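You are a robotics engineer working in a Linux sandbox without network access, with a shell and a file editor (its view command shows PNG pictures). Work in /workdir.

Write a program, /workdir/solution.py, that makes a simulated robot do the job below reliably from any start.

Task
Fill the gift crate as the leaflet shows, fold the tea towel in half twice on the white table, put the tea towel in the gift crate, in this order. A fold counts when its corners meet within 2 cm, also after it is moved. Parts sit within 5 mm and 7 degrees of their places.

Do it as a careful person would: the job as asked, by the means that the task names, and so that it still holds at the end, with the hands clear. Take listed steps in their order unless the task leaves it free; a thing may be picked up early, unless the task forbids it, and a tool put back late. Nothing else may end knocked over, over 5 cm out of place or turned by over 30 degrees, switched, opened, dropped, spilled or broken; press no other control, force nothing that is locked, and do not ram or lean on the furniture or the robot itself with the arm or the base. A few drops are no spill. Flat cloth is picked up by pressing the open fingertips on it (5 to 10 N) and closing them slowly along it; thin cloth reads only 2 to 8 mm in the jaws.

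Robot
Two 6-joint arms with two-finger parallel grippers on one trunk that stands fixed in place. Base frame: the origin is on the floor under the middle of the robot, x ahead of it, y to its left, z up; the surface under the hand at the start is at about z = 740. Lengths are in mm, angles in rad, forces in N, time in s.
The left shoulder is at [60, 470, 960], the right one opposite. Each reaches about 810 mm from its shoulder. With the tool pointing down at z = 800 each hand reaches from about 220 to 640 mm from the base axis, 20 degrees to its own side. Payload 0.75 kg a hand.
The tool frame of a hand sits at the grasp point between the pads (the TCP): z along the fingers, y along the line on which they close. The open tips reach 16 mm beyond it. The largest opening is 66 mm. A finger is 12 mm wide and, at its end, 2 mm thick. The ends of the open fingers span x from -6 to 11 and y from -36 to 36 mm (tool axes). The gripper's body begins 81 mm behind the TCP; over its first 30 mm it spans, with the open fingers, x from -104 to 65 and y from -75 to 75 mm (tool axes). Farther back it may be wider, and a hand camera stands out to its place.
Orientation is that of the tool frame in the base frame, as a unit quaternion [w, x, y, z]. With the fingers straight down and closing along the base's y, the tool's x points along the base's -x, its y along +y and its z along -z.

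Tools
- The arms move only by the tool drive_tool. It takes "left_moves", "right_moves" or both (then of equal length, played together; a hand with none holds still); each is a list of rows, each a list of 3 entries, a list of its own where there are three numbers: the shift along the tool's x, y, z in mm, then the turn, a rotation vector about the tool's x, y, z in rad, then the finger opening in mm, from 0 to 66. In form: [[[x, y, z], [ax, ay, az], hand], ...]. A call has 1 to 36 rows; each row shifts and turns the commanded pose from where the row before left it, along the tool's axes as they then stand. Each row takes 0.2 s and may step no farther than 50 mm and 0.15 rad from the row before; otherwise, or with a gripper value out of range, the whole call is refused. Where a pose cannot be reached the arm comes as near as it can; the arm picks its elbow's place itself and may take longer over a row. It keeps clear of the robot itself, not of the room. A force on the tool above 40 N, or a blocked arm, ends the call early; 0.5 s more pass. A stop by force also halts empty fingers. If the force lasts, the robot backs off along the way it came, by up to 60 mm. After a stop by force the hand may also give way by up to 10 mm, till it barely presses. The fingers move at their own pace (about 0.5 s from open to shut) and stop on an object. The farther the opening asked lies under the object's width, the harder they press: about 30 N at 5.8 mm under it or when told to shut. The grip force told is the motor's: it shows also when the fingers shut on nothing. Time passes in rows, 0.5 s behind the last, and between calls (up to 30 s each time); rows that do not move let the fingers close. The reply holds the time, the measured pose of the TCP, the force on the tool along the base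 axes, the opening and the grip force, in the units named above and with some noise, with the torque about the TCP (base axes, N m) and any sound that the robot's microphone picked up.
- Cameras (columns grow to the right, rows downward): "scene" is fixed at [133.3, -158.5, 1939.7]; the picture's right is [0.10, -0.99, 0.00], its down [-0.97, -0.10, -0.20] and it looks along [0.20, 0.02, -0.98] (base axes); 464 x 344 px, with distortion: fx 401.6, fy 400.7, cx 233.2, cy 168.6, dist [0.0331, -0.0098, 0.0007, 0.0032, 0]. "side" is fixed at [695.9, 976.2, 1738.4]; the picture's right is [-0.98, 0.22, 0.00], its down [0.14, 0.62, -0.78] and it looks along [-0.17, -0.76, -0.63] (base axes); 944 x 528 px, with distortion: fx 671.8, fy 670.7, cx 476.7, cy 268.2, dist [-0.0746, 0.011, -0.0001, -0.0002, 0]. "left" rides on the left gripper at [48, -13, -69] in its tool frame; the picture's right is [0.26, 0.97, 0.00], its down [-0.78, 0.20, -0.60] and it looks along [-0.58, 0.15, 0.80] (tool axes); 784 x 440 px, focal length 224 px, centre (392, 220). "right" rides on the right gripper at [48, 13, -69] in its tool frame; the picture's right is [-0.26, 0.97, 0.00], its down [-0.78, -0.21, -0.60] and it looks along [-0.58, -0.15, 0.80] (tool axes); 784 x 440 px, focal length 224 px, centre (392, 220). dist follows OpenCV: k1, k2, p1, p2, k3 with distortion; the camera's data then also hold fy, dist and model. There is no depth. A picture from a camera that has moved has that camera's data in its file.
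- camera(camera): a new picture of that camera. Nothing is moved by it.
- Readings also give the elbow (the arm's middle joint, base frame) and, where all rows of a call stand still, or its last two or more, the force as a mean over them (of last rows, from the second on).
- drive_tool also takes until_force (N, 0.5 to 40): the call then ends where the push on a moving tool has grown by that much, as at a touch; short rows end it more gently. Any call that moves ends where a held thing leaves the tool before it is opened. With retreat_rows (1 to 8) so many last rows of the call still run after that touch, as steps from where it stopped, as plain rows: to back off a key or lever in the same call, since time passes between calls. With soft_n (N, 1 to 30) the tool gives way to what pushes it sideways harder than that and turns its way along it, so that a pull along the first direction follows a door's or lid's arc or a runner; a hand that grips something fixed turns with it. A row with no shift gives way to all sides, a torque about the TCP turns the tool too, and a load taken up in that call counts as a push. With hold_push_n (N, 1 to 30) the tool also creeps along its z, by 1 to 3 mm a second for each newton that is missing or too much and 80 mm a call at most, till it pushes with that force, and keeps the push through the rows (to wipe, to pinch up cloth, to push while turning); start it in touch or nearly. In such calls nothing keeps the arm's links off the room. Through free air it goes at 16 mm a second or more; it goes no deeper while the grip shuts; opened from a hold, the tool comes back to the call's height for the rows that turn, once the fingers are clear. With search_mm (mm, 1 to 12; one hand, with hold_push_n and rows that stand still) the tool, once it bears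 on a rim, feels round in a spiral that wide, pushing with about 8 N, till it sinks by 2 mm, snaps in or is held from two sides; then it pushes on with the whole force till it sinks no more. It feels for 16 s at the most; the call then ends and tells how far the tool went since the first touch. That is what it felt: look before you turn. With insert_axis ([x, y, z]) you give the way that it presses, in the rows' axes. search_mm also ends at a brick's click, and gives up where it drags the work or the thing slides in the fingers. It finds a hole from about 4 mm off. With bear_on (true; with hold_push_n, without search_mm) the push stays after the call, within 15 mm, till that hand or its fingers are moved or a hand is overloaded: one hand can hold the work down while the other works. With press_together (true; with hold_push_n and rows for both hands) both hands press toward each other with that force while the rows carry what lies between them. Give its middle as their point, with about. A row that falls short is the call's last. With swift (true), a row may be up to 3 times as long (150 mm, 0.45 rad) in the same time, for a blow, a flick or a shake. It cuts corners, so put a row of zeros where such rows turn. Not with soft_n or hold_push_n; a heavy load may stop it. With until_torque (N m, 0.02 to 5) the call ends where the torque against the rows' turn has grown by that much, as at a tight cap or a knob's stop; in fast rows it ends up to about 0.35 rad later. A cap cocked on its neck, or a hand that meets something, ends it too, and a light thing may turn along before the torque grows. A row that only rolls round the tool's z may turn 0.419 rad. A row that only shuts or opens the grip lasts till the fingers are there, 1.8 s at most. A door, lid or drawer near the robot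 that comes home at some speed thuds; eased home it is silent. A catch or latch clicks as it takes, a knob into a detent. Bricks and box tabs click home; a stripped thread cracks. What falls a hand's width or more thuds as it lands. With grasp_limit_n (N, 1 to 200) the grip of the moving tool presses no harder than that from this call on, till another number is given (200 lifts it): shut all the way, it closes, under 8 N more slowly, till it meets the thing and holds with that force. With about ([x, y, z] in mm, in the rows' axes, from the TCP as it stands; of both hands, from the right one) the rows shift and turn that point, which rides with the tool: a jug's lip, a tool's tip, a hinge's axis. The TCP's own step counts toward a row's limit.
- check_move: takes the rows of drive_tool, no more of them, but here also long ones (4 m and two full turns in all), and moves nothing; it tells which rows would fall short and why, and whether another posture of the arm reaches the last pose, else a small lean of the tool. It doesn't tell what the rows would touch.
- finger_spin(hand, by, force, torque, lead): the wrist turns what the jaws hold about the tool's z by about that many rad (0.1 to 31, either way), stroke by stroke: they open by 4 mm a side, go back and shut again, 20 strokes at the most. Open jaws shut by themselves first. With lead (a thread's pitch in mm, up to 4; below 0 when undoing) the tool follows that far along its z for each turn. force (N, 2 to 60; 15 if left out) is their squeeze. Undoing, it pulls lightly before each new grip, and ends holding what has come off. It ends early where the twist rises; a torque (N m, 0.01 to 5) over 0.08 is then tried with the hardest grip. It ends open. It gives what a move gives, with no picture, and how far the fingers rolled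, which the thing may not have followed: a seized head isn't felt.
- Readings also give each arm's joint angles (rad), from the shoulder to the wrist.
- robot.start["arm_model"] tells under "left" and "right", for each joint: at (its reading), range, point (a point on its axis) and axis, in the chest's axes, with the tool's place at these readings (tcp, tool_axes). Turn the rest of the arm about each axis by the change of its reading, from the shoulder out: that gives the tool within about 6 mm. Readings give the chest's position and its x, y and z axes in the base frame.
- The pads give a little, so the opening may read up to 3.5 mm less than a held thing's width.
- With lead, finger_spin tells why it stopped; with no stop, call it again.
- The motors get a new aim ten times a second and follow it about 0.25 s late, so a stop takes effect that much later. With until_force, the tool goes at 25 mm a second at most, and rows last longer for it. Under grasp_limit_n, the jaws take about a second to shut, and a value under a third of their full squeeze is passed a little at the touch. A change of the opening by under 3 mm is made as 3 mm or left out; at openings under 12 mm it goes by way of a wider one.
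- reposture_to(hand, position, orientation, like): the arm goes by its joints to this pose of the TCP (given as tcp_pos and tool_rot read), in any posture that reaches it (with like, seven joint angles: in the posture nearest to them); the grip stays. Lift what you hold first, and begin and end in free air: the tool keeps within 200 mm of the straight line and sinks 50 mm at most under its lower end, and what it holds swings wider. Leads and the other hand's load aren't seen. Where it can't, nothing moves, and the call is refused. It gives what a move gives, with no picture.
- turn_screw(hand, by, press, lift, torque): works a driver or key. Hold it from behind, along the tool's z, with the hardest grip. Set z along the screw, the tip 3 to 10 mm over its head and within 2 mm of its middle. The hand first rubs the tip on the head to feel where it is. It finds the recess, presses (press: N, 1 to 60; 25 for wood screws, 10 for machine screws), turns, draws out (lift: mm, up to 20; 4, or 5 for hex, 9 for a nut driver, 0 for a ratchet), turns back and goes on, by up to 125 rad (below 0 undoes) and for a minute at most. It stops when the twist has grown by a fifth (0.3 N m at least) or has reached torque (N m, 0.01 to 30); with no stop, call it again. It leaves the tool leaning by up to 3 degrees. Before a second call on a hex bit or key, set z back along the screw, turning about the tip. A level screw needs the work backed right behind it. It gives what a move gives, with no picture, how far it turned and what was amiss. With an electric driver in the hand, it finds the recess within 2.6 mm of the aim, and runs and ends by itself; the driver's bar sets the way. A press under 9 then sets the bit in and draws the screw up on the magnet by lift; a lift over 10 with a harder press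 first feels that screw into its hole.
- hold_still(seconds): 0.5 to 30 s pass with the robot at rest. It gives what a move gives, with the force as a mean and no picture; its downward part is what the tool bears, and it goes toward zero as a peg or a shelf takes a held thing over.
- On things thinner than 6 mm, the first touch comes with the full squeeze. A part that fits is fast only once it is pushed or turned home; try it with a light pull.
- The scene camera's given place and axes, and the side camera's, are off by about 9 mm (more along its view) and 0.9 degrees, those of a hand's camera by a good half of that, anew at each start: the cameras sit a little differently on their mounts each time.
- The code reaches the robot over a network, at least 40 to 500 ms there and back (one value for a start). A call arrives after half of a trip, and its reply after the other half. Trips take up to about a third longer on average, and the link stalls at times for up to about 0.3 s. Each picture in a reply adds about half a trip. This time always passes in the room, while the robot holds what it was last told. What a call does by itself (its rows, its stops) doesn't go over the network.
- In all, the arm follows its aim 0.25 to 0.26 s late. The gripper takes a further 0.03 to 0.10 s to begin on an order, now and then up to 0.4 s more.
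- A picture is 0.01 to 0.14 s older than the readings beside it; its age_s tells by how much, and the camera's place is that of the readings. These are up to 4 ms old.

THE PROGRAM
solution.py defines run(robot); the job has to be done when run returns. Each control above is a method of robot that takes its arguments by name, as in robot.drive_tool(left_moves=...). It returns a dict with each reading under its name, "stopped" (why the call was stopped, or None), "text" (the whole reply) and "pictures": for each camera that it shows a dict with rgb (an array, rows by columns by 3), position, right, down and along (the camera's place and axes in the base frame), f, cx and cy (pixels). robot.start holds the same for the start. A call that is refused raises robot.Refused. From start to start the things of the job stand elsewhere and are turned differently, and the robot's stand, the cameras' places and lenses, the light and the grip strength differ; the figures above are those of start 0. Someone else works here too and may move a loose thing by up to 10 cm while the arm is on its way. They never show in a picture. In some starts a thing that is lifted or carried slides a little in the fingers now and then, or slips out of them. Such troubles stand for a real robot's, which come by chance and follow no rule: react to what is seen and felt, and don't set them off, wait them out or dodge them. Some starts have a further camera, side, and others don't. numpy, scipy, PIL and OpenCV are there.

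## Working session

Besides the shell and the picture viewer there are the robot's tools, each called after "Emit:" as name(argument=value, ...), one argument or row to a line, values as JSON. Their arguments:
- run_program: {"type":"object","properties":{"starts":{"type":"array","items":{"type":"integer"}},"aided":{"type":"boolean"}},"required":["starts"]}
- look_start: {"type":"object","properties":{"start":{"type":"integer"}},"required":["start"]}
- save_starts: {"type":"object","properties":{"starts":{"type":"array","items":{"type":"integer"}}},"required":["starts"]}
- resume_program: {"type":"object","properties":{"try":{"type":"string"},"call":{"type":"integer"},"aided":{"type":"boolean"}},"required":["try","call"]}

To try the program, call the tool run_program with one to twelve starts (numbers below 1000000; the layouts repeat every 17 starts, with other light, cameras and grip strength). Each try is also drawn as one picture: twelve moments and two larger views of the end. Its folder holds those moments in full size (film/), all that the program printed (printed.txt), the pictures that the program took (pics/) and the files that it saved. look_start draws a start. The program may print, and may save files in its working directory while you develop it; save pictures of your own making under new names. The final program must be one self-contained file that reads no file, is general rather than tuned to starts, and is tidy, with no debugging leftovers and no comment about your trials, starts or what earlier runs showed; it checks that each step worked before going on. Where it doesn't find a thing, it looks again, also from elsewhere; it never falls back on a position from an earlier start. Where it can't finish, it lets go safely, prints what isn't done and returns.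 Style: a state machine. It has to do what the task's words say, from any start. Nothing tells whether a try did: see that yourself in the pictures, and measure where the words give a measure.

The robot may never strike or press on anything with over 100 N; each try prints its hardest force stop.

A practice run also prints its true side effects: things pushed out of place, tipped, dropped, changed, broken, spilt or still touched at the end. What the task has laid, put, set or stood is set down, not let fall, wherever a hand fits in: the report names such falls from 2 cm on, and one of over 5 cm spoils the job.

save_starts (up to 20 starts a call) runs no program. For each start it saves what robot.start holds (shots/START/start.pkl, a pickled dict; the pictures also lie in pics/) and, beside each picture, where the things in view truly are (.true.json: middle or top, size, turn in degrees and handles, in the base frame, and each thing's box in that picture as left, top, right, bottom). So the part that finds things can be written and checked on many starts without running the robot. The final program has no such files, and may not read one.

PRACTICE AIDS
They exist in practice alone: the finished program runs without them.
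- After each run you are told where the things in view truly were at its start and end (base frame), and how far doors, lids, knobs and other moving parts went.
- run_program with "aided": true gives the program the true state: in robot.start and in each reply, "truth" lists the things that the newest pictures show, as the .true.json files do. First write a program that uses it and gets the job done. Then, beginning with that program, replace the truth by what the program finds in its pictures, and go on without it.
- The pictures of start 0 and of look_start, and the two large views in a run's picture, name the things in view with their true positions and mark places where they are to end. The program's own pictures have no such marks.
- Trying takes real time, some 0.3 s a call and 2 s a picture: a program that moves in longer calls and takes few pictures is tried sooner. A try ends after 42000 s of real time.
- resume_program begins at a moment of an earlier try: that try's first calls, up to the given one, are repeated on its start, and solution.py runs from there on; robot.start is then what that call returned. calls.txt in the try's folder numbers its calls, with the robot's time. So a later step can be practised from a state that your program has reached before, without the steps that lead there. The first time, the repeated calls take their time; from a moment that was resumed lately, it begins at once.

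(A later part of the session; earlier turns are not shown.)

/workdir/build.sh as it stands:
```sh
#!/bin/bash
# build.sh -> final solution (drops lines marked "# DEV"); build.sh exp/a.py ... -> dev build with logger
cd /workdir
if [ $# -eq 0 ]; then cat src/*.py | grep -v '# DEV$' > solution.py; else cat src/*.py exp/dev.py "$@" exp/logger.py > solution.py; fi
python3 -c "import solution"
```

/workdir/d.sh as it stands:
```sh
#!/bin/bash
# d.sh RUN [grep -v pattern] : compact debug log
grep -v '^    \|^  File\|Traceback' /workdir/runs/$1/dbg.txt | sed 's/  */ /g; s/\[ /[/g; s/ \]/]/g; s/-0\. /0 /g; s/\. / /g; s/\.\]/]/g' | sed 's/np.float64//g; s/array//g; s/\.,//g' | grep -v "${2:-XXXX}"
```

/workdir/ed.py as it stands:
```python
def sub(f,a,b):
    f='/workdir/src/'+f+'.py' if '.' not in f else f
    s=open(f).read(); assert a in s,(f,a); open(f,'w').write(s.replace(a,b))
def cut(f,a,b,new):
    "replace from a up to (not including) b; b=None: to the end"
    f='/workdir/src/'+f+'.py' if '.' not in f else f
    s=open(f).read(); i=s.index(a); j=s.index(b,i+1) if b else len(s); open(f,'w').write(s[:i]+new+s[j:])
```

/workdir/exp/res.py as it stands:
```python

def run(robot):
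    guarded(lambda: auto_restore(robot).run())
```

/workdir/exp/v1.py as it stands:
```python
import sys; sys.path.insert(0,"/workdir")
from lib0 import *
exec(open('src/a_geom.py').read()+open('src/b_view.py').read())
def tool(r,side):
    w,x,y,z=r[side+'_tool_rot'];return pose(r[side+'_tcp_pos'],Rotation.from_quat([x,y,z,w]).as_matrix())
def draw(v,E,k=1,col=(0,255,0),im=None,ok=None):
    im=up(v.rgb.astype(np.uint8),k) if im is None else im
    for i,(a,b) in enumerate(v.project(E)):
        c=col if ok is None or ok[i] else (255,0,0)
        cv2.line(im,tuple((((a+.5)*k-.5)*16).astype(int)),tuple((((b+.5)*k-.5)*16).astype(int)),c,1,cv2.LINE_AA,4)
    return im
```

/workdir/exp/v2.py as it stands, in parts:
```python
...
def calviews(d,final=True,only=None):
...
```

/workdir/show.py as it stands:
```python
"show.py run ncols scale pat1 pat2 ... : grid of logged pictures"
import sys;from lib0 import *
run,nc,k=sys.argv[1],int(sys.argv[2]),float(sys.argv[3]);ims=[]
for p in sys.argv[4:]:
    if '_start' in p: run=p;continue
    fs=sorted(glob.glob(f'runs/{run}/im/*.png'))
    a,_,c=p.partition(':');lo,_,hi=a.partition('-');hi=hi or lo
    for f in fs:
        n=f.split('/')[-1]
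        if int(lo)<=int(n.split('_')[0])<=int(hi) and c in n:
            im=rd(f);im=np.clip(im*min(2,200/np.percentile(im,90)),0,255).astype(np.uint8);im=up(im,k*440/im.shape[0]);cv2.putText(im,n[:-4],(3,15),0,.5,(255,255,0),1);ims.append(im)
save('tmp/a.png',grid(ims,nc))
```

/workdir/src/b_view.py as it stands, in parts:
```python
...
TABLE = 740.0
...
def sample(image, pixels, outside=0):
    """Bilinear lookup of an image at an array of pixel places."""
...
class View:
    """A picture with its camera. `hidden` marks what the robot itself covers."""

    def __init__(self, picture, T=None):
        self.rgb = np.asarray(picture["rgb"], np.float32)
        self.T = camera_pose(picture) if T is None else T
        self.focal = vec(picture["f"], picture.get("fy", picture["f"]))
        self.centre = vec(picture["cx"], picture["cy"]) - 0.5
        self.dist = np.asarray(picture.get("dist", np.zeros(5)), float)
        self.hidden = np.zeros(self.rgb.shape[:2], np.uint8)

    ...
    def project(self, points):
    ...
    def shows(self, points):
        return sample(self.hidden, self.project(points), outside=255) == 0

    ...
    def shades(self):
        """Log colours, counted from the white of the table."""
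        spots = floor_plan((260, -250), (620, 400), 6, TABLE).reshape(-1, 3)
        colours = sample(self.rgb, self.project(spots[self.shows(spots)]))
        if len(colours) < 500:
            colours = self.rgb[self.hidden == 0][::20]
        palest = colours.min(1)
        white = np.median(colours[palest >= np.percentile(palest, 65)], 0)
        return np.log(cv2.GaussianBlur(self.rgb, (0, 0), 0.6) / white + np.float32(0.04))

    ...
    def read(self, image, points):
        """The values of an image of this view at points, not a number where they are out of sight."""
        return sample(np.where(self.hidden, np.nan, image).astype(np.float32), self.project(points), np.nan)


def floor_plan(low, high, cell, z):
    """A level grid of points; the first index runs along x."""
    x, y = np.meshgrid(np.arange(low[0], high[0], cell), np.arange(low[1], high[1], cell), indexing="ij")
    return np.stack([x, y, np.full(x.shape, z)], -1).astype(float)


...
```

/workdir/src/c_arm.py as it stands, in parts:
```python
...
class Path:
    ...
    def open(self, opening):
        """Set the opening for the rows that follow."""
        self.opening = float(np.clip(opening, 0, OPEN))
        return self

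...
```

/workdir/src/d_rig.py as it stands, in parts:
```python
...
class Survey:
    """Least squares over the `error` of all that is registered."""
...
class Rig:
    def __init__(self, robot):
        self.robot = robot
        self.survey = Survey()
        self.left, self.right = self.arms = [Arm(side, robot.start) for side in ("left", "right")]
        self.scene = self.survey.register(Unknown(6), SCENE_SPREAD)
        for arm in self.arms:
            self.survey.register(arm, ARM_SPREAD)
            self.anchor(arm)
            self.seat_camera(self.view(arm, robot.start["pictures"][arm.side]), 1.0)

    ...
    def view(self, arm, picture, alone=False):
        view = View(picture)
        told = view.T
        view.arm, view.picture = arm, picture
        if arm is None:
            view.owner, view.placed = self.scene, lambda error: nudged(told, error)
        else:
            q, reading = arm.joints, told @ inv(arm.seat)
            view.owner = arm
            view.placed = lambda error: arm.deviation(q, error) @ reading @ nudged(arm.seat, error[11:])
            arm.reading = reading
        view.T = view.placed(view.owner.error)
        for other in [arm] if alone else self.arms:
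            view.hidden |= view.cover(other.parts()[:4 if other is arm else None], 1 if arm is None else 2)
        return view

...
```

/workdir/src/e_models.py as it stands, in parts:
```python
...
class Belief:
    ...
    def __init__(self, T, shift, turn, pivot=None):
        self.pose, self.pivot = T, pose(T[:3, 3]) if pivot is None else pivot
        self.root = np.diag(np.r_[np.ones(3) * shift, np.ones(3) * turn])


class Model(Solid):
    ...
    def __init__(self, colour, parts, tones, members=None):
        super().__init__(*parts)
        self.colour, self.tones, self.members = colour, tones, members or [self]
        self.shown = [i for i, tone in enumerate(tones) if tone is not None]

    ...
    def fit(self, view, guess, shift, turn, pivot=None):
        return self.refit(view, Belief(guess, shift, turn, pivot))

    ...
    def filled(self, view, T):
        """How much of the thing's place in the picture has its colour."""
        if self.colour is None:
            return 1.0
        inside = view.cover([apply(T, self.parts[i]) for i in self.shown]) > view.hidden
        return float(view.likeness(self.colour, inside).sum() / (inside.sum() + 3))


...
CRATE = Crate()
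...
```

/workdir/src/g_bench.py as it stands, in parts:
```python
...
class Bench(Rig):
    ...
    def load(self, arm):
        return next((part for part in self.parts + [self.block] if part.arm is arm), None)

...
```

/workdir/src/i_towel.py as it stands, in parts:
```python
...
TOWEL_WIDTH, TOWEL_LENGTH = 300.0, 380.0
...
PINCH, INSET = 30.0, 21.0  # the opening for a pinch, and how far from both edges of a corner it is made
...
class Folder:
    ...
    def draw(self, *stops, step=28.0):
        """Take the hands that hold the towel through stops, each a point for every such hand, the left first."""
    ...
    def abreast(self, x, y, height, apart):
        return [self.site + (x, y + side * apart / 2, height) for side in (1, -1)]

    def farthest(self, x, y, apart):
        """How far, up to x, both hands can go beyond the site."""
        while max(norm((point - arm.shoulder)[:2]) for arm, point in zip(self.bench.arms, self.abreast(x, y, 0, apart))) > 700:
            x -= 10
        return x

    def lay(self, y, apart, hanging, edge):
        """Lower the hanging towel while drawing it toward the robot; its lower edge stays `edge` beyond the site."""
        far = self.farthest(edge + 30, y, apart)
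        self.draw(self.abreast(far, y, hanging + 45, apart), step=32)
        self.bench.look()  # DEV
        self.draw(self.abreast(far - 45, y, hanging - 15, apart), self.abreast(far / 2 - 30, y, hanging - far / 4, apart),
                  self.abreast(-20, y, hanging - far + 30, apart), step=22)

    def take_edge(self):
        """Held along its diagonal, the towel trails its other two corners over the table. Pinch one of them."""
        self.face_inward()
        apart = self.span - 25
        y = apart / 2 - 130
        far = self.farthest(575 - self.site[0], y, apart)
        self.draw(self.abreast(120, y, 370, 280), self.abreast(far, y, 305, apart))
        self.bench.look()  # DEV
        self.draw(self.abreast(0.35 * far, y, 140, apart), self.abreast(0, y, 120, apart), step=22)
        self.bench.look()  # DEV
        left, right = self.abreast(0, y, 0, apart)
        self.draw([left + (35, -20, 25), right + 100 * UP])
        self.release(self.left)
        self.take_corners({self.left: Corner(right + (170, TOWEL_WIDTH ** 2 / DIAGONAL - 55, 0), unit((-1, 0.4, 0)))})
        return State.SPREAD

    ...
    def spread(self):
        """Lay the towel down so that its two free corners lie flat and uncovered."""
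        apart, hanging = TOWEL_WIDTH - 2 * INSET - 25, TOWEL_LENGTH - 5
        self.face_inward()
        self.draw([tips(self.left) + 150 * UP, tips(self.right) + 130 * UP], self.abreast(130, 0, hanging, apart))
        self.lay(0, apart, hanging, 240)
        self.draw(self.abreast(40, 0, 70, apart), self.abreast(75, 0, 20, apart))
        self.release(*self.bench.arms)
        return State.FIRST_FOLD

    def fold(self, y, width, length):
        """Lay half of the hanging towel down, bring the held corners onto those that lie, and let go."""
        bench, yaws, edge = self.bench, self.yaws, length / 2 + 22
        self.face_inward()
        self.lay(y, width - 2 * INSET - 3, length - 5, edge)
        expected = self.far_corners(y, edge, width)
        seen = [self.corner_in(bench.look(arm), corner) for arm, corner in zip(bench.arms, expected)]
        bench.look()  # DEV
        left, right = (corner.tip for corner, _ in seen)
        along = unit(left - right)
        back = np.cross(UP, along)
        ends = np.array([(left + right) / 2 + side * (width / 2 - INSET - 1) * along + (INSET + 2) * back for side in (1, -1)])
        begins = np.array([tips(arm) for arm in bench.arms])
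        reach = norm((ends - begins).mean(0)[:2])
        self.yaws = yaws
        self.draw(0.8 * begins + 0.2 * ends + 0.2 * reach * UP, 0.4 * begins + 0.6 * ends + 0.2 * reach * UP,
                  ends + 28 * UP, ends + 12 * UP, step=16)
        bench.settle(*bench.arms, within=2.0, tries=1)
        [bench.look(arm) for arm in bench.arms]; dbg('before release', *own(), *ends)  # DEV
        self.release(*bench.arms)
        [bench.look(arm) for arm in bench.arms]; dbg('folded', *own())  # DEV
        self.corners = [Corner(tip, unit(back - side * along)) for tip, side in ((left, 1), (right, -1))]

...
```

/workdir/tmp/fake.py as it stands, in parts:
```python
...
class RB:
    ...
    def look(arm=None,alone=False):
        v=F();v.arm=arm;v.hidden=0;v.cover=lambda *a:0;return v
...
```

```bash
cd /workdir && for s in 35 38 40 41 44 46; do echo "#### $s"; ./d.sh 018_start$s 'rec \| off \|route' | grep -B5 -m1 'TROUBLE' | cut -c1-160;  ./d.sh 018_start$s | grep 'TROUBLE' | tail -n +2 | cut -c1-100; done
```

```text
#### 35
[132 193s] pick yellow jar right [3 0 45]/25/w44
[134 196s] sight yellow jar 36 0.81 [-0.7 -0.4 -0.5 0.1 1 -0] err [0 1.3 0 0 1 0]
[137 199s] sight yellow jar 38 0.81 [-0.7 0.3 0.6 0.2 0.8 -0.2] err [-0.8 1.4 0.7 0 1.8 0]
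[139 203s] closed 43.3 [1.8 0.4 -0.1 0.3 -0.3 -0.3]
[140 205s] STOP stopped in row 4 (right hand): the held thing left the tool; the commanded pose is now the measured one
[140 205s] TROUBLE PICK stopped in row 4 (right hand): the held thing left the tool; the commanded pose is now the measured one
#### 38
[106 158s] load right purple jar 43.7 24 0.89 [-0.8 -0.6 0.6 0 -0.8 -0] err [3 0.4 -1.1 0 1.4 1] [0.5 -4.6 -1.1]
[106 158s] == CARRY
[106 158s] == PLACE
[106 158s] place purple jar 5.83
[108 163s] crate right 48 0.35 [-0.1 1.8 0.2 -0.1 0.2 0.2]
[108 163s] TROUBLE PLACE the crate is not where it was
[117 171s] TROUBLE PLACE the crate is not where it was
[126 179s] TROUBLE PLACE the crate is not where it was
[135 186s] TROUBLE PLACE the crate is not where it was
#### 40
[93 130s] sink 2.7 115 [2.6 -1 15.7 -0.8 -0.9 -0.2] [-10.2 -2.9 11.4]
[96 134s] sink 5 0 [3.6 1 15.9 -0.1 -0.9 0.6] [-7.9 -2.6 8.8]
[97 135s] sink 5 0 [3.7 1.1 16 -0.1 -1.1 0.8] [-7.1 -1.5 6.1]
[100 140s] sink 5 180 [2.4 6.1 15 -0.5 -0.6 1.2] [-9.4 -4.5 7.2]
[101 141s] sink 5 180 [2.8 6.4 15 -0.5 -0.8 1.3] [-3.2 -1.2 6.1]
[101 141s] TROUBLE PLACE it does not go in
[124 172s] TROUBLE PLACE one end has missed its slot
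[147 204s] TROUBLE PLACE one end has missed its slot
[170 236s] TROUBLE PLACE one end has missed its slot
#### 41
[27 37s] sight divider 52 0.72 [-2.6 -1.9 -1.5 -1.1 0.1 -0.3] err [-5.9 -1.2 -1.5 -0.3 1.1 0]
[29 39s] sight divider 54 0.68 [0.8 0.3 0.5 0.9 -0.5 0.6] err [-6.7 -1.6 -1.1 0.2 0.5 0]
[32 41s] sight divider 64 0.67 [-0.4 0.2 -0.3 0.2 0.2 0] err [-6.2 -1.7 -1.4 0.3 0.3 0]
[34 43s] closed 4.9 [0.1 -1.5 -0.1 -0.4 0 -0.1]
[35 45s] STOP stopped in row 4 (left hand): the held thing left the tool; the commanded pose is now the measured one
[35 45s] TROUBLE PICK stopped in row 4 (left hand): the held thing left the tool; the commanded pose is now the measured one
#### 44
[191 248s] pick spoon left [5 0 39]/65/w7
[193 256s] sight spoon 47 0.69 [-2.1 0 -1.7 -0.9 0.7 -0.1] err [-5.7 -5.3 -1.8 0.2 1.1 0]
[195 259s] sight spoon 52 0.39 [0.4 -1 0.4 1 1 -0.1] err [-4.7 -5.4 -1.3 0.2 1.7 0]
[198 261s] sight spoon 71 0.43 [2.1 -0.5 -1.9 0.1 0.2 -0.6] err [-3.4 -3.7 -3.2 -0.4 1.9 0]
[200 264s] closed 16.7 [-0.5 -0.2 -2.4 0.1 0.2 -0.5]
[200 264s] TROUBLE PICK the fingers missed it
#### 46
[84 117s] load right red jar 43.7 22 0.91 [-2.5 -0.1 1 0.4 -1.2 -0.2] err [0.8 -0.4 0.2 0 1.1 0] [1.5 -1 0.2]
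[84 117s] == CARRY
[84 117s] == PLACE
[84 117s] place red jar 4.02
[86 121s] crate right 54 0.37 [0.4 -1.3 -0.2 0.1 0 0]
[86 121s] TROUBLE PLACE the crate is not where it was
[95 128s] TROUBLE PLACE the crate is not where it was
[104 136s] TROUBLE PLACE the crate is not where it was
[113 143s] TROUBLE PLACE the crate is not where it was
```

```bash
cd /workdir && python3 show.py 018_start38 2 0.9 108 018_start46 86 018_start44 198 201 018_start40 102 103; ./d.sh 018_start40 'rec \| off \|route' | sed -n '/hand over/,/TROUBLE/p' | cut -c1-150 | head -32
```

```text
[37 44s] hand over [3 0 28]/45/w6 6.01 [360 50 880] 1.57 0.0
[39 48s] load left divider 4.9 43 0.9 [-1.4 -0.3 0 0.1 -0.4 -0.1] err [-0.9 0.5 0.5 -0.5 0.9 3] [0.6 2.4 0.5]
[41 52s] sight divider 83 0.74 [6.2 1 0.2 -2 -2.3 0.1] err [-0.9 6.7 0.8 -0.3 3.5 3]
[43 54s] sight divider 89 0.71 [-1.1 3.9 1.1 0.6 0.3 0] err [-4.7 4.7 1.9 -0.3 3.1 3]
[46 56s] sight divider 101 0.72 [0 0.2 -0.4 -0.3 0.3 -0] err [-4.9 4.8 1.4 -0.4 2.9 3]
[48 59s] closed 4.9 [1 1.5 -0.6 0.4 -0.2 -0.1]
[50 61s] == PLACE
[50 61s] place divider 5.28
[53 70s] crate left 118 0.66 [1.6 -0.7 -0.2 0.4 0.2 -0]
[54 70s] crate right 49 0.73 [0.6 0.7 0.7 0.4 -0.1 0]
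[54 70s] load left divider 4.9 26 0.81 [-1.1 0.1 -0.6 0.4 -2 0.7] err [-0.3 -3.9 1 -1 1.5 1] [4 1.5 1]
[54 70s] load right divider 4.9 49 0.83 [2.2 -0.4 0.3 -0.2 1.5 -0.7] err [-1.5 -2.8 -0.8 -0.5 0.8 1] [2.4 1 -0.8]
[58 74s] crate left 116 0.68 [-0.1 0.6 0 0.1 0.1 0]
[59 74s] crate right 50 0.7 [-0.1 0.1 0.7 0.3 0 0]
[59 74s] load left divider 4.9 26 0.87 [-1.8 0.2 -1.4 0.2 -1.6 0.7] err [-1.7 -3.4 2.2 -0.8 2 1] [2.9 0.5 2.2]
[59 74s] load right divider 4.9 49 0.73 [2.5 -0.3 0.8 -0.2 1.7 -0.7] err [-2.8 -2.4 -0.1 -0.2 0.4 1] [1.4 0.2 -0.1]
[65 93s] crate left 89 0.76 [0.3 0.5 0.4 0.1 0.1 -0.1]
[66 93s] crate right 55 0.68 [-0.3 -0.3 0.4 0.4 0 -0.1]
[66 93s] load left divider 4.9 22 0.49 [0.1 -0.6 2.4 0.2 3.3 -0.5] err [-2.9 -3.3 -1.7 0 3.2 5] [2.9 -1 -1.7]
[66 93s] load right divider 4.9 50 0.72 [-1.7 0.7 -1.4 0.9 -2 1.5] err [-1.9 -3.4 0.4 -1.7 1.2 5] [3.6 -0.1 0.4]
[66 93s] thread [1.6 -0.9 25.4 -0.5 1.1 -1.6] [-0.3 -0.7 0 -0.5 0.2 -0.1] [7.5 3.6 0] [-1.6 -0.6 25 0 5]
[67 95s] sink 0 0 [3 -0.7 15.9 -0.5 -0.5 -0.1] [1 1.3 6.6]
[68 96s] sink 0 0 [3 -0.8 15.7 -0.1 -1.1 0.1] [-7.4 -0.3 11]
[69 97s] sink 0 0 [3.1 -0.8 15.7 -0.1 -1.1 0.1] [-7.2 -2 10.7]
[72 102s] sink 2.7 0 [4.8 -0.4 16.3 -0.7 -0.9 0.2] [-9 -3.1 8.9]
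[73 102s] sink 2.7 0 [5.3 -0.4 16.3 -0.7 -1.1 0.2] [3.9 1.8 4.5]
[76 107s] sink 2.7 180 [2.6 0.4 15.5 -0.2 -0.6 0.2] [-8.6 -4.2 8]
[77 108s] sink 2.7 180 [4 0.9 15.2 -0.3 -0.8 0.4] [-10.2 -5.4 8.6]
[80 113s] sink 2.7 65 [5.4 0.6 15.9 -0.4 -1.4 0.4] [-11 -3 12.1]
[81 114s] sink 2.7 65 [5.8 0.6 16 -0.5 -1.3 0.5] [-4.3 -0.8 7.2]
[84 118s] sink 2.7 -115 [4.3 2.9 15.6 -0.6 -0.8 0.7] [-8.2 -2.6 7.4]
[85 119s] sink 2.7 -115 [4.5 3 15.6 -0.7 -0.8 0.7] [-5.7 -2.1 7.8]
```

View /workdir/tmp/a.png

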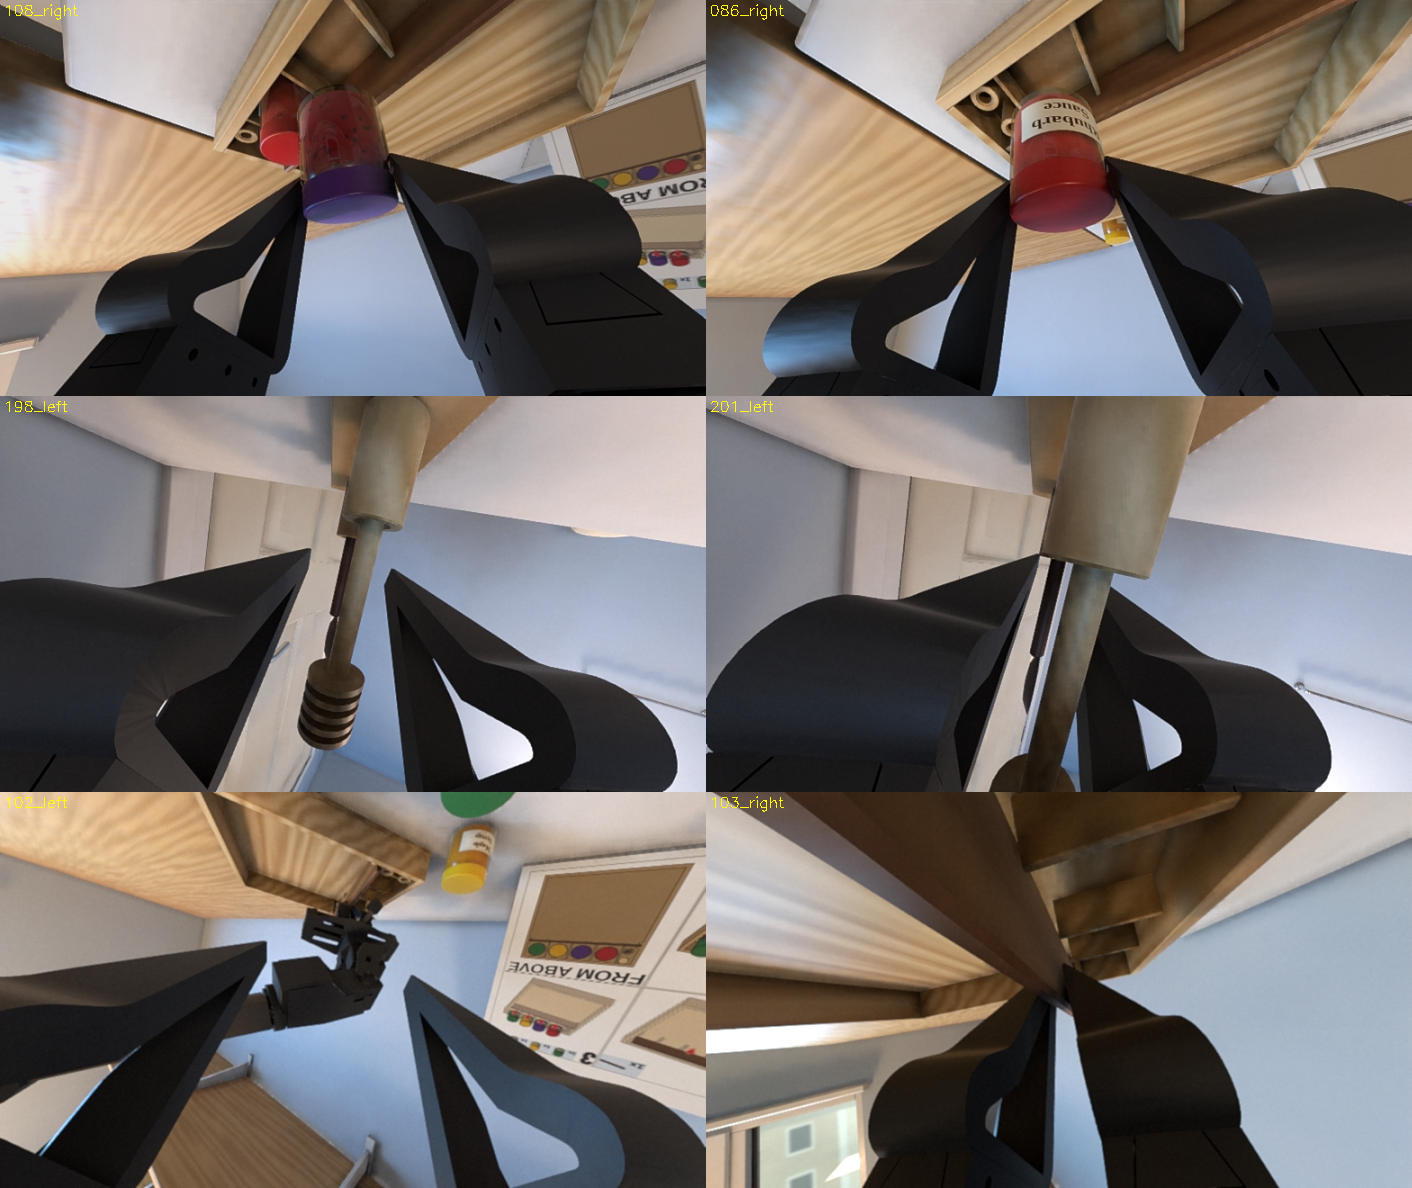

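```bash
cd /workdir && cat > tmp/t.py <<'E'
exec(open('exp/v2.py').read())
def white(self):
    spots = floor_plan((260, -250), (620, 400), 6, TABLE).reshape(-1, 3)
    colours = sample(self.rgb, self.project(spots[self.shows(spots)]));n=len(colours)
    if len(colours) < 500: colours = self.rgb[self.hidden == 0][::20]
    palest = colours.min(1)
    return n,np.median(colours[palest >= np.percentile(palest, 65)], 0)
for run,n in (('018_start38',108),('018_start46',86)):
    V=calviews(run,False,range(n+1));cps=pickle.load(open(f'runs/{run}/cp.pkl','rb'));C=cps[max(cps)]['crate']
    f=CRATE.fit(V[n],C,3,.01);print(f.score,CRATE.filled(V[n],f.pose))
    for cam in ('right','left'):
        print(cam,' '.join('%d:%d(%+.2f%+.2f)'%(k,w[1],np.log(w[0]/w[1]),np.log(w[2]/w[1])) for k,v in V.items() if v.cam==cam for m,w in [white(v)]))
E
python3 tmp/t.py
```

```text
0.53538850087228 0.09484534733243309
right 8:167(+0.06-0.03) 10:177(+0.06-0.04) 12:180(+0.07-0.04) 14:154(+0.04-0.01) 16:162(+0.18-0.28) 38:178(+0.04-0.00) 40:168(+0.05-0.01) 43:160(+0.05-0.01) 51:162(+0.07-0.01) 56:166(+0.09-0.04) 62:152(+0.08-0.10) 68:159(+0.03-0.00) 71:190(+0.02+0.08) 74:200(+0.02+0.04) 78:207(+0.00+0.03) 80:203(+0.07-0.04) 84:214(+0.07-0.04) 96:192(+0.06-0.03) 98:178(+0.06-0.03) 101:182(+0.06-0.03) 106:161(+0.06-0.04) 108:157(+0.17-0.26)
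left 19:193(+0.03-0.02) 21:194(+0.02-0.02) 23:175(+0.04-0.02) 25:190(+0.03-0.01) 27:206(+0.02-0.02) 30:201(+0.02-0.02) 34:206(+0.02-0.02) 36:190(+0.02-0.02) 50:152(+0.09-0.06) 55:171(+0.09-0.05) 61:160(+0.09-0.11) 67:169(+0.06-0.10)
0.6359125280232856 0.10006701572906514
right 8:147(+0.05-0.03) 10:121(+0.09-0.05) 12:150(+0.06-0.05) 14:122(+0.05-0.02) 16:119(+0.19-0.29) 41:132(+0.05-0.05) 43:135(+0.06-0.05) 46:128(+0.06-0.05) 54:113(+0.04-0.00) 59:117(+0.05-0.05) 66:94(+0.11-0.18) 73:133(+0.06+0.00) 76:135(-0.07+0.11) 79:149(-0.07+0.10) 84:148(-0.03+0.11) 86:121(+0.17-0.26)
left 19:181(+0.11-0.07) 21:147(+0.13-0.11) 23:148(+0.14-0.08) 25:140(+0.13-0.08) 27:133(+0.14-0.14) 29:150(+0.15-0.14) 32:137(+0.16-0.14) 37:143(+0.13-0.09) 39:143(+0.13-0.09) 53:121(+0.14-0.12) 58:133(+0.14-0.11) 65:118(+0.14-0.11) 72:129(+0.14-0.11)
```

```bash
cd /workdir && ./d.sh 018_start40 'rec \| off \|route' | sed -n '/TROUBLE/,$p' | grep 'load\|thread' | cut -c1-150 | head -16; grep -h ' thread' runs/01[018]_*/dbg.txt | sed 's/  */ /g' | cut -c1-170 | awk -F'[][]' '{print $4 "|" $10}'; for s in 43 51; do echo "### $s"; ./d.sh 018_start$s 'rec \| off \|route' | sed -n '/MAKE_ROOM/,$p' | cut -c1-175; done
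```

```text
[108 146s] load right divider 4.9 45 0.45 [-1.5 -0.3 -1.6 0.3 0.2 -0] err [-1.8 -3.4 0.7 -2 0.7 7] [-9.2 3.6 0.7]
[112 149s] load left divider 4.9 24 0.44 [1.1 -1.4 4.4 -1.4 3.7 -2.8] err [-2 -5.1 -3.7 1.7 5.1 7] [4.4 -2.5 -3.7]
[112 149s] load right divider 4.9 50 0.82 [-2.8 1.1 3.3 1.9 -3.5 2.2] err [1.8 -8.6 -3.9 -1.1 2.2 7] [9.4 -1.5 -3.9]
[117 152s] load left divider 4.9 24 0.35 [1 -1.2 3.6 -1.1 2.1 -2] err [2.3 -9.5 -7.1 1.1 2.2 8] [10.6 -2.7 -7.1]
[117 152s] load right divider 4.9 56 0.65 [-1.5 0.6 1.8 1.2 -1.8 1.6] err [4.4 -11.5 -6.9 -0.8 0.4 8] [13.4 -2.3 -6.9]
[124 172s] load left divider 4.9 20 0.6 [0.7 -0.6 1.8 0.2 7.7 -0.6] err [3.5 -11 -10.1 -0.3 7.7 2] [13 -1.8 -10.1]
[124 172s] load right divider 4.9 59 0.82 [-1.3 0.4 0.3 0.7 -2 0.6] err [4.7 -12.2 -9 -1.2 5.8 2] [14.8 -1.6 -9]
[124 172s] thread [-1.5 -0.3 29.1 -0.3 5.8 -0.5] [0.2 0 6 0.3 -0.3 0.1] [-1.9 -1.5 -0.2] [-13.6 2.3 38 1 2]
[131 177s] load right divider 4.9 54 0.28 [-2.1 -0.1 -1.9 -0.7 -3.9 -0.7] err [6.2 -13.2 -6.4 -0.5 2.3 2] [16.4 -1.1 -6.4]
[135 181s] load left divider 4.9 30 0.86 [-1.3 -1.1 -9.4 -0.2 -7.5 -1.8] err [2.6 -10.6 0.2 -0.5 7.2 7] [11.7 -1.9 0.2]
[135 181s] load right divider 4.9 44 0.78 [-0.1 2.4 -1.4 -1.2 0.2 0.5] err [3.9 -8.1 1.1 0.1 6.8 7] [10.6 0.8 1.1]
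[140 185s] load left divider 4.9 30 0.88 [1.3 -0.4 -1.1 0.6 0 0.4] err [1.8 -7.3 0.5 -1.3 0.2 2] [8.8 -0.3 0.5]
[140 185s] load right divider 4.9 47 0.74 [-0.5 0.4 0.1 -0.9 -0.1 -0.4] err [2.5 -7.3 0.7 -0.3 0.2 2] [9.2 0.3 0.7]
[147 204s] load left divider 4.9 29 0.82 [0.1 -0.3 -1.2 0.5 3.2 0.4] err [1.7 -7.5 -0.1 -1 3.1 3] [9.4 0.5 -0.1]
[147 204s] load right divider 4.9 51 0.81 [-0.4 0.4 0.4 -0.8 -0.1 -0.3] err [2.4 -7.7 -0.1 -0.2 3 3] [10.1 0.9 -0.1]
[147 204s] thread [0.3 -2 29.9 0 3 0.3] [-0.3 -2.8 4.4 -0.2 0.1 0.1] [-3.6 -1.3 0.3] [-8.7 -2.8 30 1 3]
 0.2 -0.1 -1.7 -0.1 0. 0.1|
 0.4 -0.3 -1.2 0.2 -0.1 -0. |
0.4 1.5 1.3 0. 0.2 0.3|
-0.3 2.5 0.8 0.3 0. 0.1|
-0.6 0. -1.3 -0.3 0.3 0.2|
 0.4 1.9 0.6 -0. 0.3 0.3|
 2.3 -0.4 -3.3 0. 0.5 -0.1|
 0.9 -1.1 -0.6 0.2 -0.1 0. |
-2.2 -1.3 19.9 -0.8 5. -1.2|-0.4 0. 26. 0. 1. 
 3.7 2.5 30.2 0.1 0.2 -0.2| 0.5 3.1 32. 0. 0. 
 0.1 -0.2 23.6 -3.7 0.8 0.1| 0.2 1. 23. 0. 3. 
-0.2 -0.6 25.4 -0.2 0.2 0.5| 1. -0.3 27. 0. 2. 
 2.9 -1.8 25.3 -0.4 -1.2 -0.5| 0.1 0.3 28. 0. 1. 
-1.4 -1.2 23.1 0.8 0.6 0.1| 0.2 1. 24. 0. 2. 
-0.5 -2. 25.1 -0.6 1.1 0.4| 0.6 0.1 24. 0. 2. 
-0.7 -1.3 23.8 -0.2 0.6 -0.1|-0.4 0.1 24. 0. 2. 
 1.6 -0.9 25.4 -0.5 1.1 -1.6|-1.6 -0.6 25. 0. 5. 
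-1.5 -0.3 29.1 -0.3 5.8 -0.5|-13.6 2.3 38. 1. 2. 
 0.3 -2. 29.9 0. 3. 0.3|-8.7 -2.8 30. 1. 3. 
 1.1 -1.7 25.9 -0.9 5.5 -0.6|-12.5 -1.1 35. 1. 3. 
-0.6 -0.4 24.8 -0.3 0.7 -0.5|-0.6 -0.3 25. 0. 2. 
 0.4 1. 26.7 -1.7 1. 0.1|-0.9 0.2 26. 0. 1. 
-0.7 0.6 27.2 -0.6 -0.1 0.1|-0.8 0.1 27. 0. 1. 
-0.7 -1.1 26.7 0.3 -0.3 0.1| 0.8 1. 26. 0. 2. 
### 43
[326 396s] == MAKE_ROOM
[326 396s] site [280 70 740] 90.0 60.0
[326 396s] == LIFT_TOWEL
[330 401s] end [226 10 742] [502 65 741] [396 92 741] [247 -15 741] [314 88 755]
[330 401s] pinch ('left', ([251 16 743]), -33, 14)
[334 406s] pinched (39.8, ([-0 1 6]), (2.3))
[336 408s] lifted [2.1] [502 66 741] [396 92 741] [230 -20 773] [291 75 754]
[337 410s] drew [2.1] [381 37 974] | [509 85 741] [397 92 741] [341 15 957] [398 90 775]
[337 410s] == TAKE_DIAGONAL
[337 410s] trail left [325 76 740] [0.07 1 0]
[338 413s] drew [2.1] [319 -57 1239] | [350 -119 822] [299 -43 886] [281 -79 1224] [374 -27 1043]
[340 416s] hangs 418.19 true 415.84 [394.09 -330.45 852.67]
[341 420s] drew [2.1] [337 210 1090] | [408 28 741] [335 143 741] [288 200 1074] [371 253 880]
[343 422s] corner right True [7 -52] 71 true [76 5 1]
[343 422s] pinch ('right', ([341 53 743]), 26, 28)
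[347 435s] pinched (5.3, ([4 3 2]), (9.6))
[349 437s] lifted [1.8] [387 37 753] [335 145 741] [288 201 1073] [377 249 879]
[350 440s] drew [2.1, 1.8] [332 141 836] [318 -33 1040] | [340 -58 1014] [264 -113 840] [286 133 819] [355 91 741]
[352 444s] == TAKE_DIAGONAL
[352 444s] trail right [406 -32 740] [0.62 -0.78 0]
[353 446s] drew [1.8] [326 70 1223] | [354 58 1202] [333 35 1001] [278 92 776] [379 99 851]
[355 448s] hangs 438.8 true 447.35 [318.87 349.78 873.71]
[356 453s] drew [1.8] [494 -143 1095] | [509 -164 1077] [448 -213 887] [331 -23 741] [469 -99 741]
[358 454s] corner left True [-46 34] -57 true [-26 -29 1]
[358 454s] pinch ('left', ([376 -22 743]), -102, 28)
[362 463s] pinched (0.0, ([1 1 -0]), (11.6))
[364 464s] lifted [0.0] [508 -165 1079] [429 -194 887] [337 -24 741] [476 -109 741]
[366 466s] corner left True [4 2] -61 true [-26 -28 1]
[366 466s] pinch ('left', ([379 -24 743]), -16, 28)
[370 474s] pinched (2.3, ([-1 -1 -0]), (8.4))
[372 476s] lifted [2.3] [508 -165 1080] [429 -191 888] [338 -28 769] [483 -114 741]
[372 476s] == TAKE_EDGE
[373 483s] drew [2.3, 1.8] [579 325 1038] [575 -61 1047] | [583 -81 1030] [580 17 836] [541 339 1032] [615 256 826]
[375 488s] drew [2.3, 1.8] [277 326 864] [280 -58 861] | [286 -81 844] [397 18 741] [240 340 866] [435 255 745]
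[377 490s] drew [2.3, 1.8] [308 307 769] [280 -57 842] | [289 -81 827] [397 17 741] [275 327 779] [432 251 745]
[380 493s] corner left True [-48 -57] 161 true [-4 2 1]
[380 493s] pinch ('left', ([374 23 743]), -64, 14)
[384 506s] pinched (2.8, ([2 1 0]), (9.2))
[386 507s] lifted [2.5] [294 -83 823] [393 25 764] [291 341 741] [435 248 745]
[386 507s] == SPREAD
[387 511s] drew [3.5, 1.8] [406 163 1112] [396 -34 1116] | [415 20 1107] [425 166 1116] [416 182 748] [443 -54 770]
[388 513s] drew [3.0, 1.8] [547 164 1155] [536 -33 1162] | [561 19 1164] [562 170 1166] [569 178 777] [497 -49 800]
[390 519s] drew [3.5, 2.1] [258 178 882] [255 -38 881] | [287 -1 855] [278 181 885] [460 183 741] [410 -72 744]
[391 521s] drew [3.2, 2.1] [348 180 766] [348 -34 766] | [370 -7 744] [368 182 768] [460 183 741] [406 -76 744]
[392 523s] == FIRST_FOLD
[394 524s] corner left True [-59 -37] -135 true [-1 0 1]
[396 526s] corner right True [-82 22] 107 true [-32 -18 4]
[396 526s] pinch ('left', ([440 162 743]), -90, 21) ('right', ([430 -30 743]), 62, 21)
[401 535s] STOP stopped in row 9 (left hand): the held thing left the tool; the commanded pose is now the measured one
[402 541s] pinched (7.8, ([5 -3 -0]), (23.6)) (2.1, ([2 1 2]), (2.1))
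[405 543s] lifted [1.8, 2.1] [419 6 759] [388 202 743] [459 173 752] [441 -77 755]
[406 546s] drew [1.8, 2.1] [418 172 932] [414 -36 952] | [291 21 741] [324 198 743] [438 184 927] [459 -65 918]
[407 548s] drew [2.3, 2.1] [509 163 1148] [500 -36 1163] | [465 -71 789] [555 147 782] [510 183 1144] [537 -46 1107]
[409 554s] drew [2.3, 2.1] [251 174 906] [247 -36 921] | [384 -88 765] [479 144 742] [256 192 901] [257 -64 858]
[410 554s] corner left True [-8 -76] -134 true [-5 0 2]
[411 554s] corner right True [-73 -6] 109 true [-35 -2 25]
[413 560s] drew [1.8, 2.1] [447 129 749] [394 -72 767] | [378 -99 748] [488 141 743] [462 143 743] [379 -94 741]
[416 561s] before release [379 -100 742] [487 142 742] [457 146 750] [378 -95 741] [463.96 158.68 740] [394.45 -87.7 740]
[419 564s] folded [389 -111 745] [491 142 742] [472 126 745] [388 -106 741]
[419 564s] == SECOND_FOLD
[423 570s] corner right True [-27 -48] 110 true [-3 23 5]
[425 571s] corner right True [31 -38] 15 true [121 -34 1]
[426 574s] TROUBLE SECOND_FOLD the hands cannot get there
### 51
[320 384s] == MAKE_ROOM
[320 384s] site [280 -120 740] 63.0 201.0
[320 384s] == LIFT_TOWEL
[324 388s] end [244 -20 742] [488 39 741] [389 41 741] [265 -34 741] [336 56 789]
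[324 388s] pinch ('left', ([268 -10 743]), -33, 21)
[328 400s] pinched (7.8, ([6 -3 4]), (15.7))
[330 402s] lifted [6.0] [488 39 741] [389 41 741] [274 -35 754] [326 52 776]
[331 404s] drew [5.4] [389 30 954] | [489 39 741] [389 41 741] [374 16 910] [388 84 892]
[331 404s] == TAKE_DIAGONAL
[331 404s] trail left [325 76 740] [-0.23 0.97 0]
[332 407s] drew [2.7] [357 -50 1219] | [416 -117 825] [317 -21 845] [353 -74 1172] [382 -9 1162]
[334 410s] hangs 395.15 true 386.82 [336.35 -334.7 856.3]
[335 415s] drew [2.4] [295 214 1051] | [423 48 741] [231 89 742] [263 220 1006] [305 276 1003]
[337 417s] corner right True [104 -22] 145 true [-6 2 1]
[337 417s] pinch ('right', ([405 71 744]), 89, 41)
[341 424s] pinched (0.0, ([2 1 1]), (8.6))
[342 426s] STOP stopped in row 4 (right hand): the held thing left the tool; the commanded pose is now the measured one
[344 426s] lifted [0.0] [430 69 741] [229 97 742] [263 221 1005] [327 277 1004]
[346 428s] corner right True [7 13] 151 true [-6 1 1]
[346 428s] pinch ('right', ([407 83 744]), 28, 41)
[350 436s] pinched (1.8, ([2 2 1]), (8.9))
[352 437s] lifted [1.8] [420 89 769] [228 100 742] [263 221 1006] [317 277 1003]
[353 441s] drew [2.4, 1.8] [311 147 818] [350 -32 1035] | [360 -24 1028] [385 -79 800] [276 138 778] [288 132 741]
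[355 444s] == TAKE_DIAGONAL
[355 444s] trail right [325 -59 740] [0.07 -1 0]
[356 447s] drew [1.8] [314 69 1220] | [323 83 1224] [340 82 968] [268 50 757] [346 76 847]
[358 449s] hangs 432.36 true 462.38 [311.62 346.24 847.59]
[359 453s] drew [1.8] [336 -201 1086] | [346 -187 1078] [326 -186 837] [275 -90 741] [351 -96 741]
[361 455s] corner left True [-55 -21] -57 true [6 -15 1]
[361 455s] pinch ('left', ([287 -105 744]), -102, 34)
[365 467s] pinched (5.4, ([2 -4 4]), (12.2))
[367 468s] lifted [2.1] [344 -188 1078] [326 -192 833] [283 -93 741] [340 -87 748]
[367 468s] == TAKE_EDGE
[368 475s] drew [2.1, 1.5] [572 127 1042] [572 -250 1043] | [582 -236 1039] [591 -193 763] [529 133 866] [583 145 995]
[370 479s] drew [2.1, 1.5] [279 126 859] [277 -249 858] | [286 -235 849] [480 -194 741] [379 207 741] [279 146 812]
[372 481s] drew [2.1, 1.5] [313 108 766] [278 -249 839] | [286 -236 830] [483 -194 741] [375 202 741] [292 130 742]
[375 485s] corner left True [42 -77] 154 true [-7 2 1]
[375 485s] TROUBLE TAKE_EDGE the hands cannot get there
```

```bash
cd /workdir && python3 show.py 018_start43 4 0.55 330 336 340 343 349 355 358 364 372 376 380 386 389 394 396 405 410 411 421
```

```text
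(no output)
```

View /workdir/tmp/a.png

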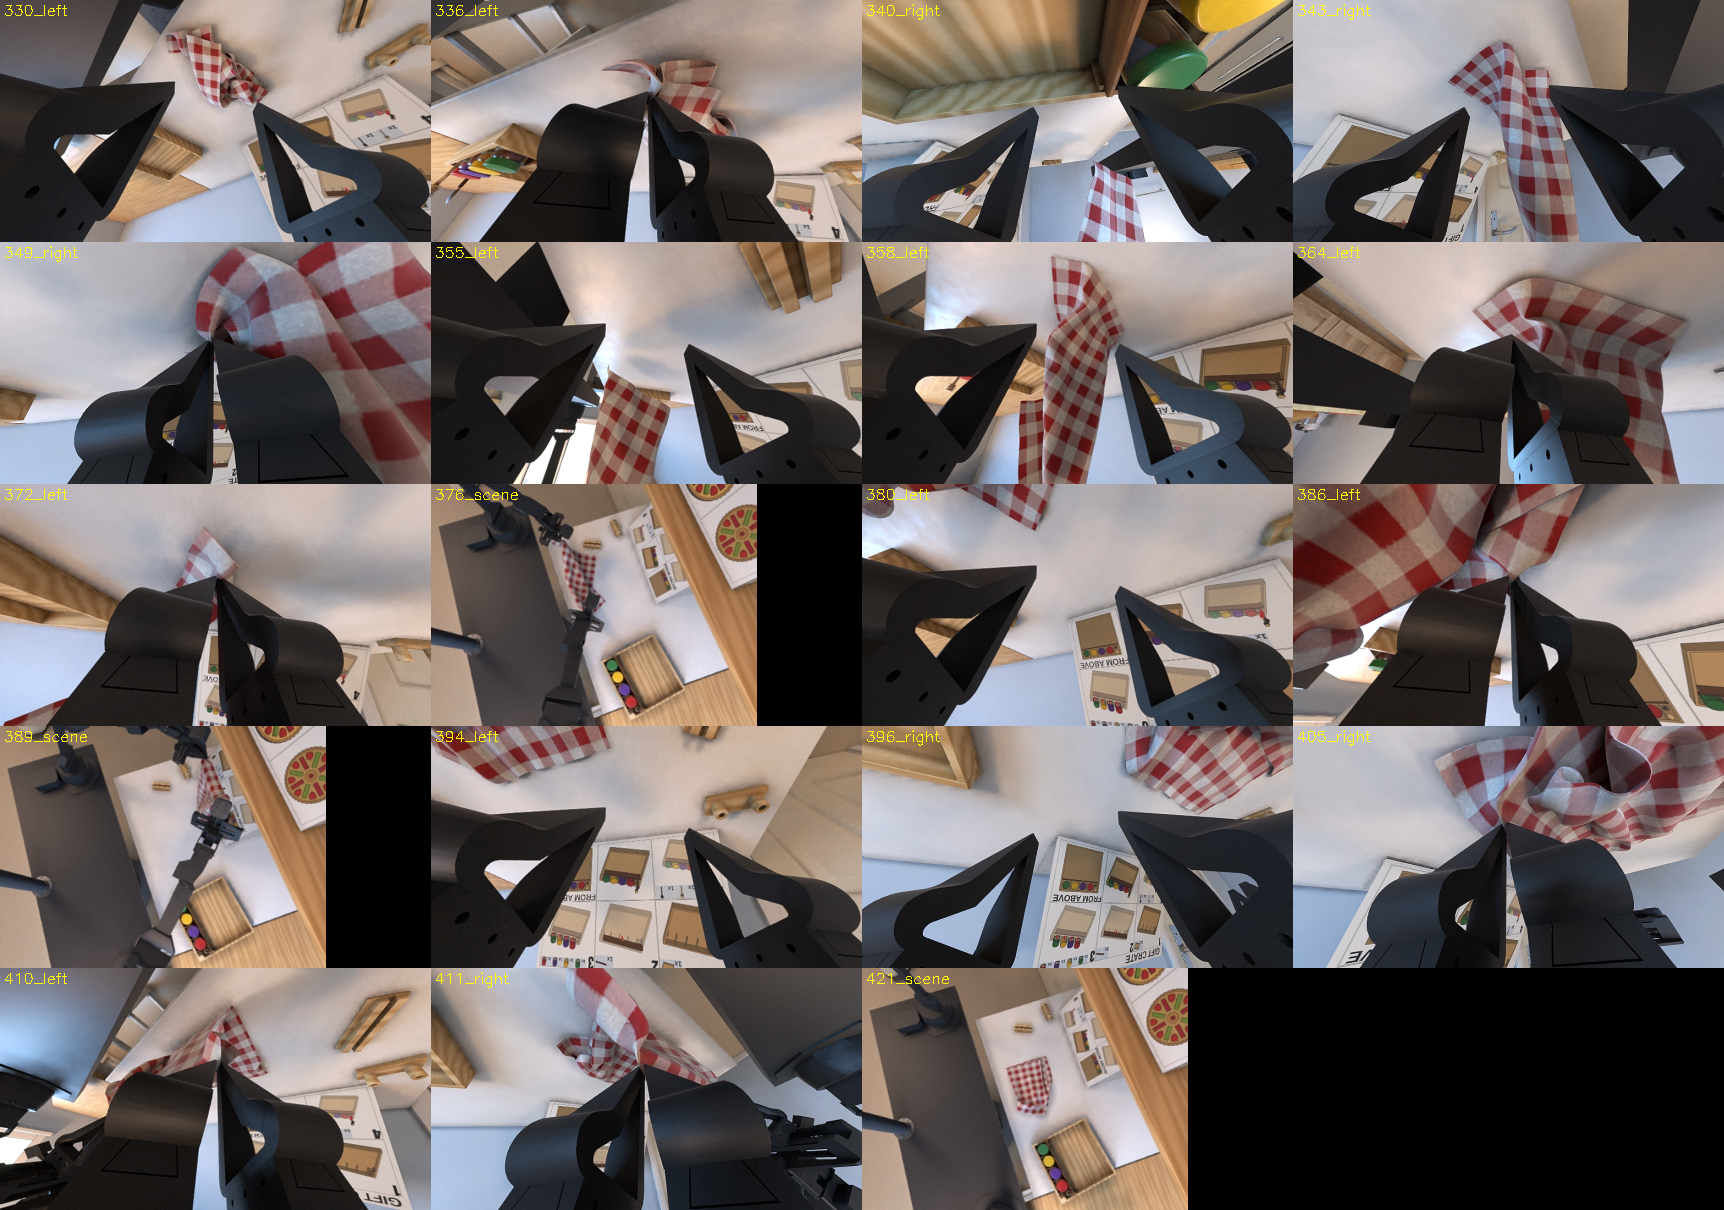

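```bash
cd /workdir && cat > tmp/e.py <<'E'
import sys;sys.path.insert(0,'/workdir')
from ed import *
cut('i_towel','        far = self.farthest(edge + 30, y, apart)','    def take_edge','''        far = self.farthest(edge + 50, y, apart)
        self.draw(self.abreast(far, y, hanging + 40, apart), step=32)
        self.bench.look()  # DEV
        self.draw(self.abreast(far - 30, y, hanging - 5, apart), self.abreast(far - 100, y, hanging - 50, apart),
                  self.abreast(-10, y, hanging - far + 35, apart), step=22)

''')
sub('i_towel','TOWEL_WIDTH - 2 * INSET - 25, TOWEL_LENGTH - 5','TOWEL_WIDTH - 2 * INSET - 15, TOWEL_LENGTH - 10')
sub('i_towel','width - 2 * INSET - 3, length - 5, edge','width - 2 * INSET - 3, length - 10, edge')
# white reference
sub('b_view','''    def __init__(self, picture, T=None):
''','''    def __init__(self, picture, T=None, tints=None):
        self.tints = [] if tints is None else tints  # how white has looked in this camera's pictures
''')
sub('b_view','''        return np.log(cv2.GaussianBlur(self.rgb, (0, 0), 0.6) / white + np.float32(0.04))''','''        self.tints.append(np.log((white + 1) / (white[1] + 1)))
        usual = np.median(self.tints, 0)
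        white = (white[1] + 1) * np.exp(np.clip(self.tints[-1], usual - 0.05, usual + 0.05))
        return np.log(cv2.GaussianBlur(self.rgb, (0, 0), 0.6) / white + np.float32(0.04))''')
sub('d_rig','        view = View(picture)\n','        view = View(picture, tints=self.tints[arm])\n')
sub('d_rig','''        self.survey = Survey()
''','''        self.survey, self.tints = Survey(), collections.defaultdict(list)
''')
E
python3 tmp/e.py; ./build.sh exp/res.py; python3 tmp/fake.py -t 3 | tail -1
```

```text
3 DONE sim 212 cpu 8
```

Emit:
resume_program(
  try="011_start20",
  call=315,
  aided=true,
)

```text
start 20: the program ran to its end; ended at 549 s after 90 calls; force stops 0; side effects: none; picture: runs/019_start20/film.png
truly, at the start (base frame, mm): gift crate middle [482.0, -356.0, 760.0], turned -179.0 degrees; crate divider middle [405.0, 380.0, 767.0], turned -158.0 degrees; rhubarb sauce jar middle [506.0, -117.0, 768.0], turned 51.0 degrees; chia jam jar middle [358.0, -37.0, 768.0], turned -5.0 degrees; maple syrup jar middle [689.0, -253.0, 768.0], turned -65.0 degrees; chutney jar middle [554.0, 69.0, 768.0], turned 144.0 degrees; jam spoon middle [693.0, 426.0, 804.0], turned -64.0 degrees; syrup dipper middle [717.0, 376.0, 800.0], turned -64.0 degrees; tea towel middle [418.0, 170.0, 759.0], its own corners [[531.0, 177.0, 741.0], [452.0, 222.0, 741.0], [290.0, 106.0, 741.0], [380.0, 194.0, 776.0]], 19% lying open; white table top [580.0, 50.0, 740.0], turned 90.0 degrees; gift crate top [482.0, -325.0, 746.0], turned 1.0 degrees; slotted block middle [405.0, 380.0, 749.0], turned -68.0 degrees
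truly, at the end (base frame, mm): gift crate middle [485.0, -358.0, 760.0], turned -179.0 degrees; crate divider middle [487.0, -426.0, 767.0], turned 1.0 degrees; rhubarb sauce jar middle [555.0, -456.0, 774.0], turned 97.0 degrees; chia jam jar middle [501.0, -458.0, 774.0], turned -108.0 degrees; maple syrup jar middle [444.0, -460.0, 774.0], turned -20.0 degrees; chutney jar middle [389.0, -455.0, 774.0], turned 173.0 degrees; jam spoon middle [595.0, -443.0, 798.0], turned -178.0 degrees; syrup dipper middle [594.0, -473.0, 795.0], turned -143.0 degrees; tea towel middle [471.0, -343.0, 765.0], its own corners [[379.0, -325.0, 747.0], [528.0, -267.0, 765.0], [529.0, -265.0, 768.0], [526.0, -300.0, 750.0]], 20% lying open; white table top [580.0, 50.0, 740.0], turned 90.0 degrees; gift crate top [484.0, -328.0, 746.0], turned 1.0 degrees; slotted block middle [405.0, 380.0, 749.0], turned -68.0 degrees
truly, parts that move: door lever turns from 0 (shut) to 40 (open) degrees: -0 at the start, -0 to -0 on the way, -0 at the end
began 21:29:57
ended 21:44:47 real 890 cpu 9 sim 549.3
```

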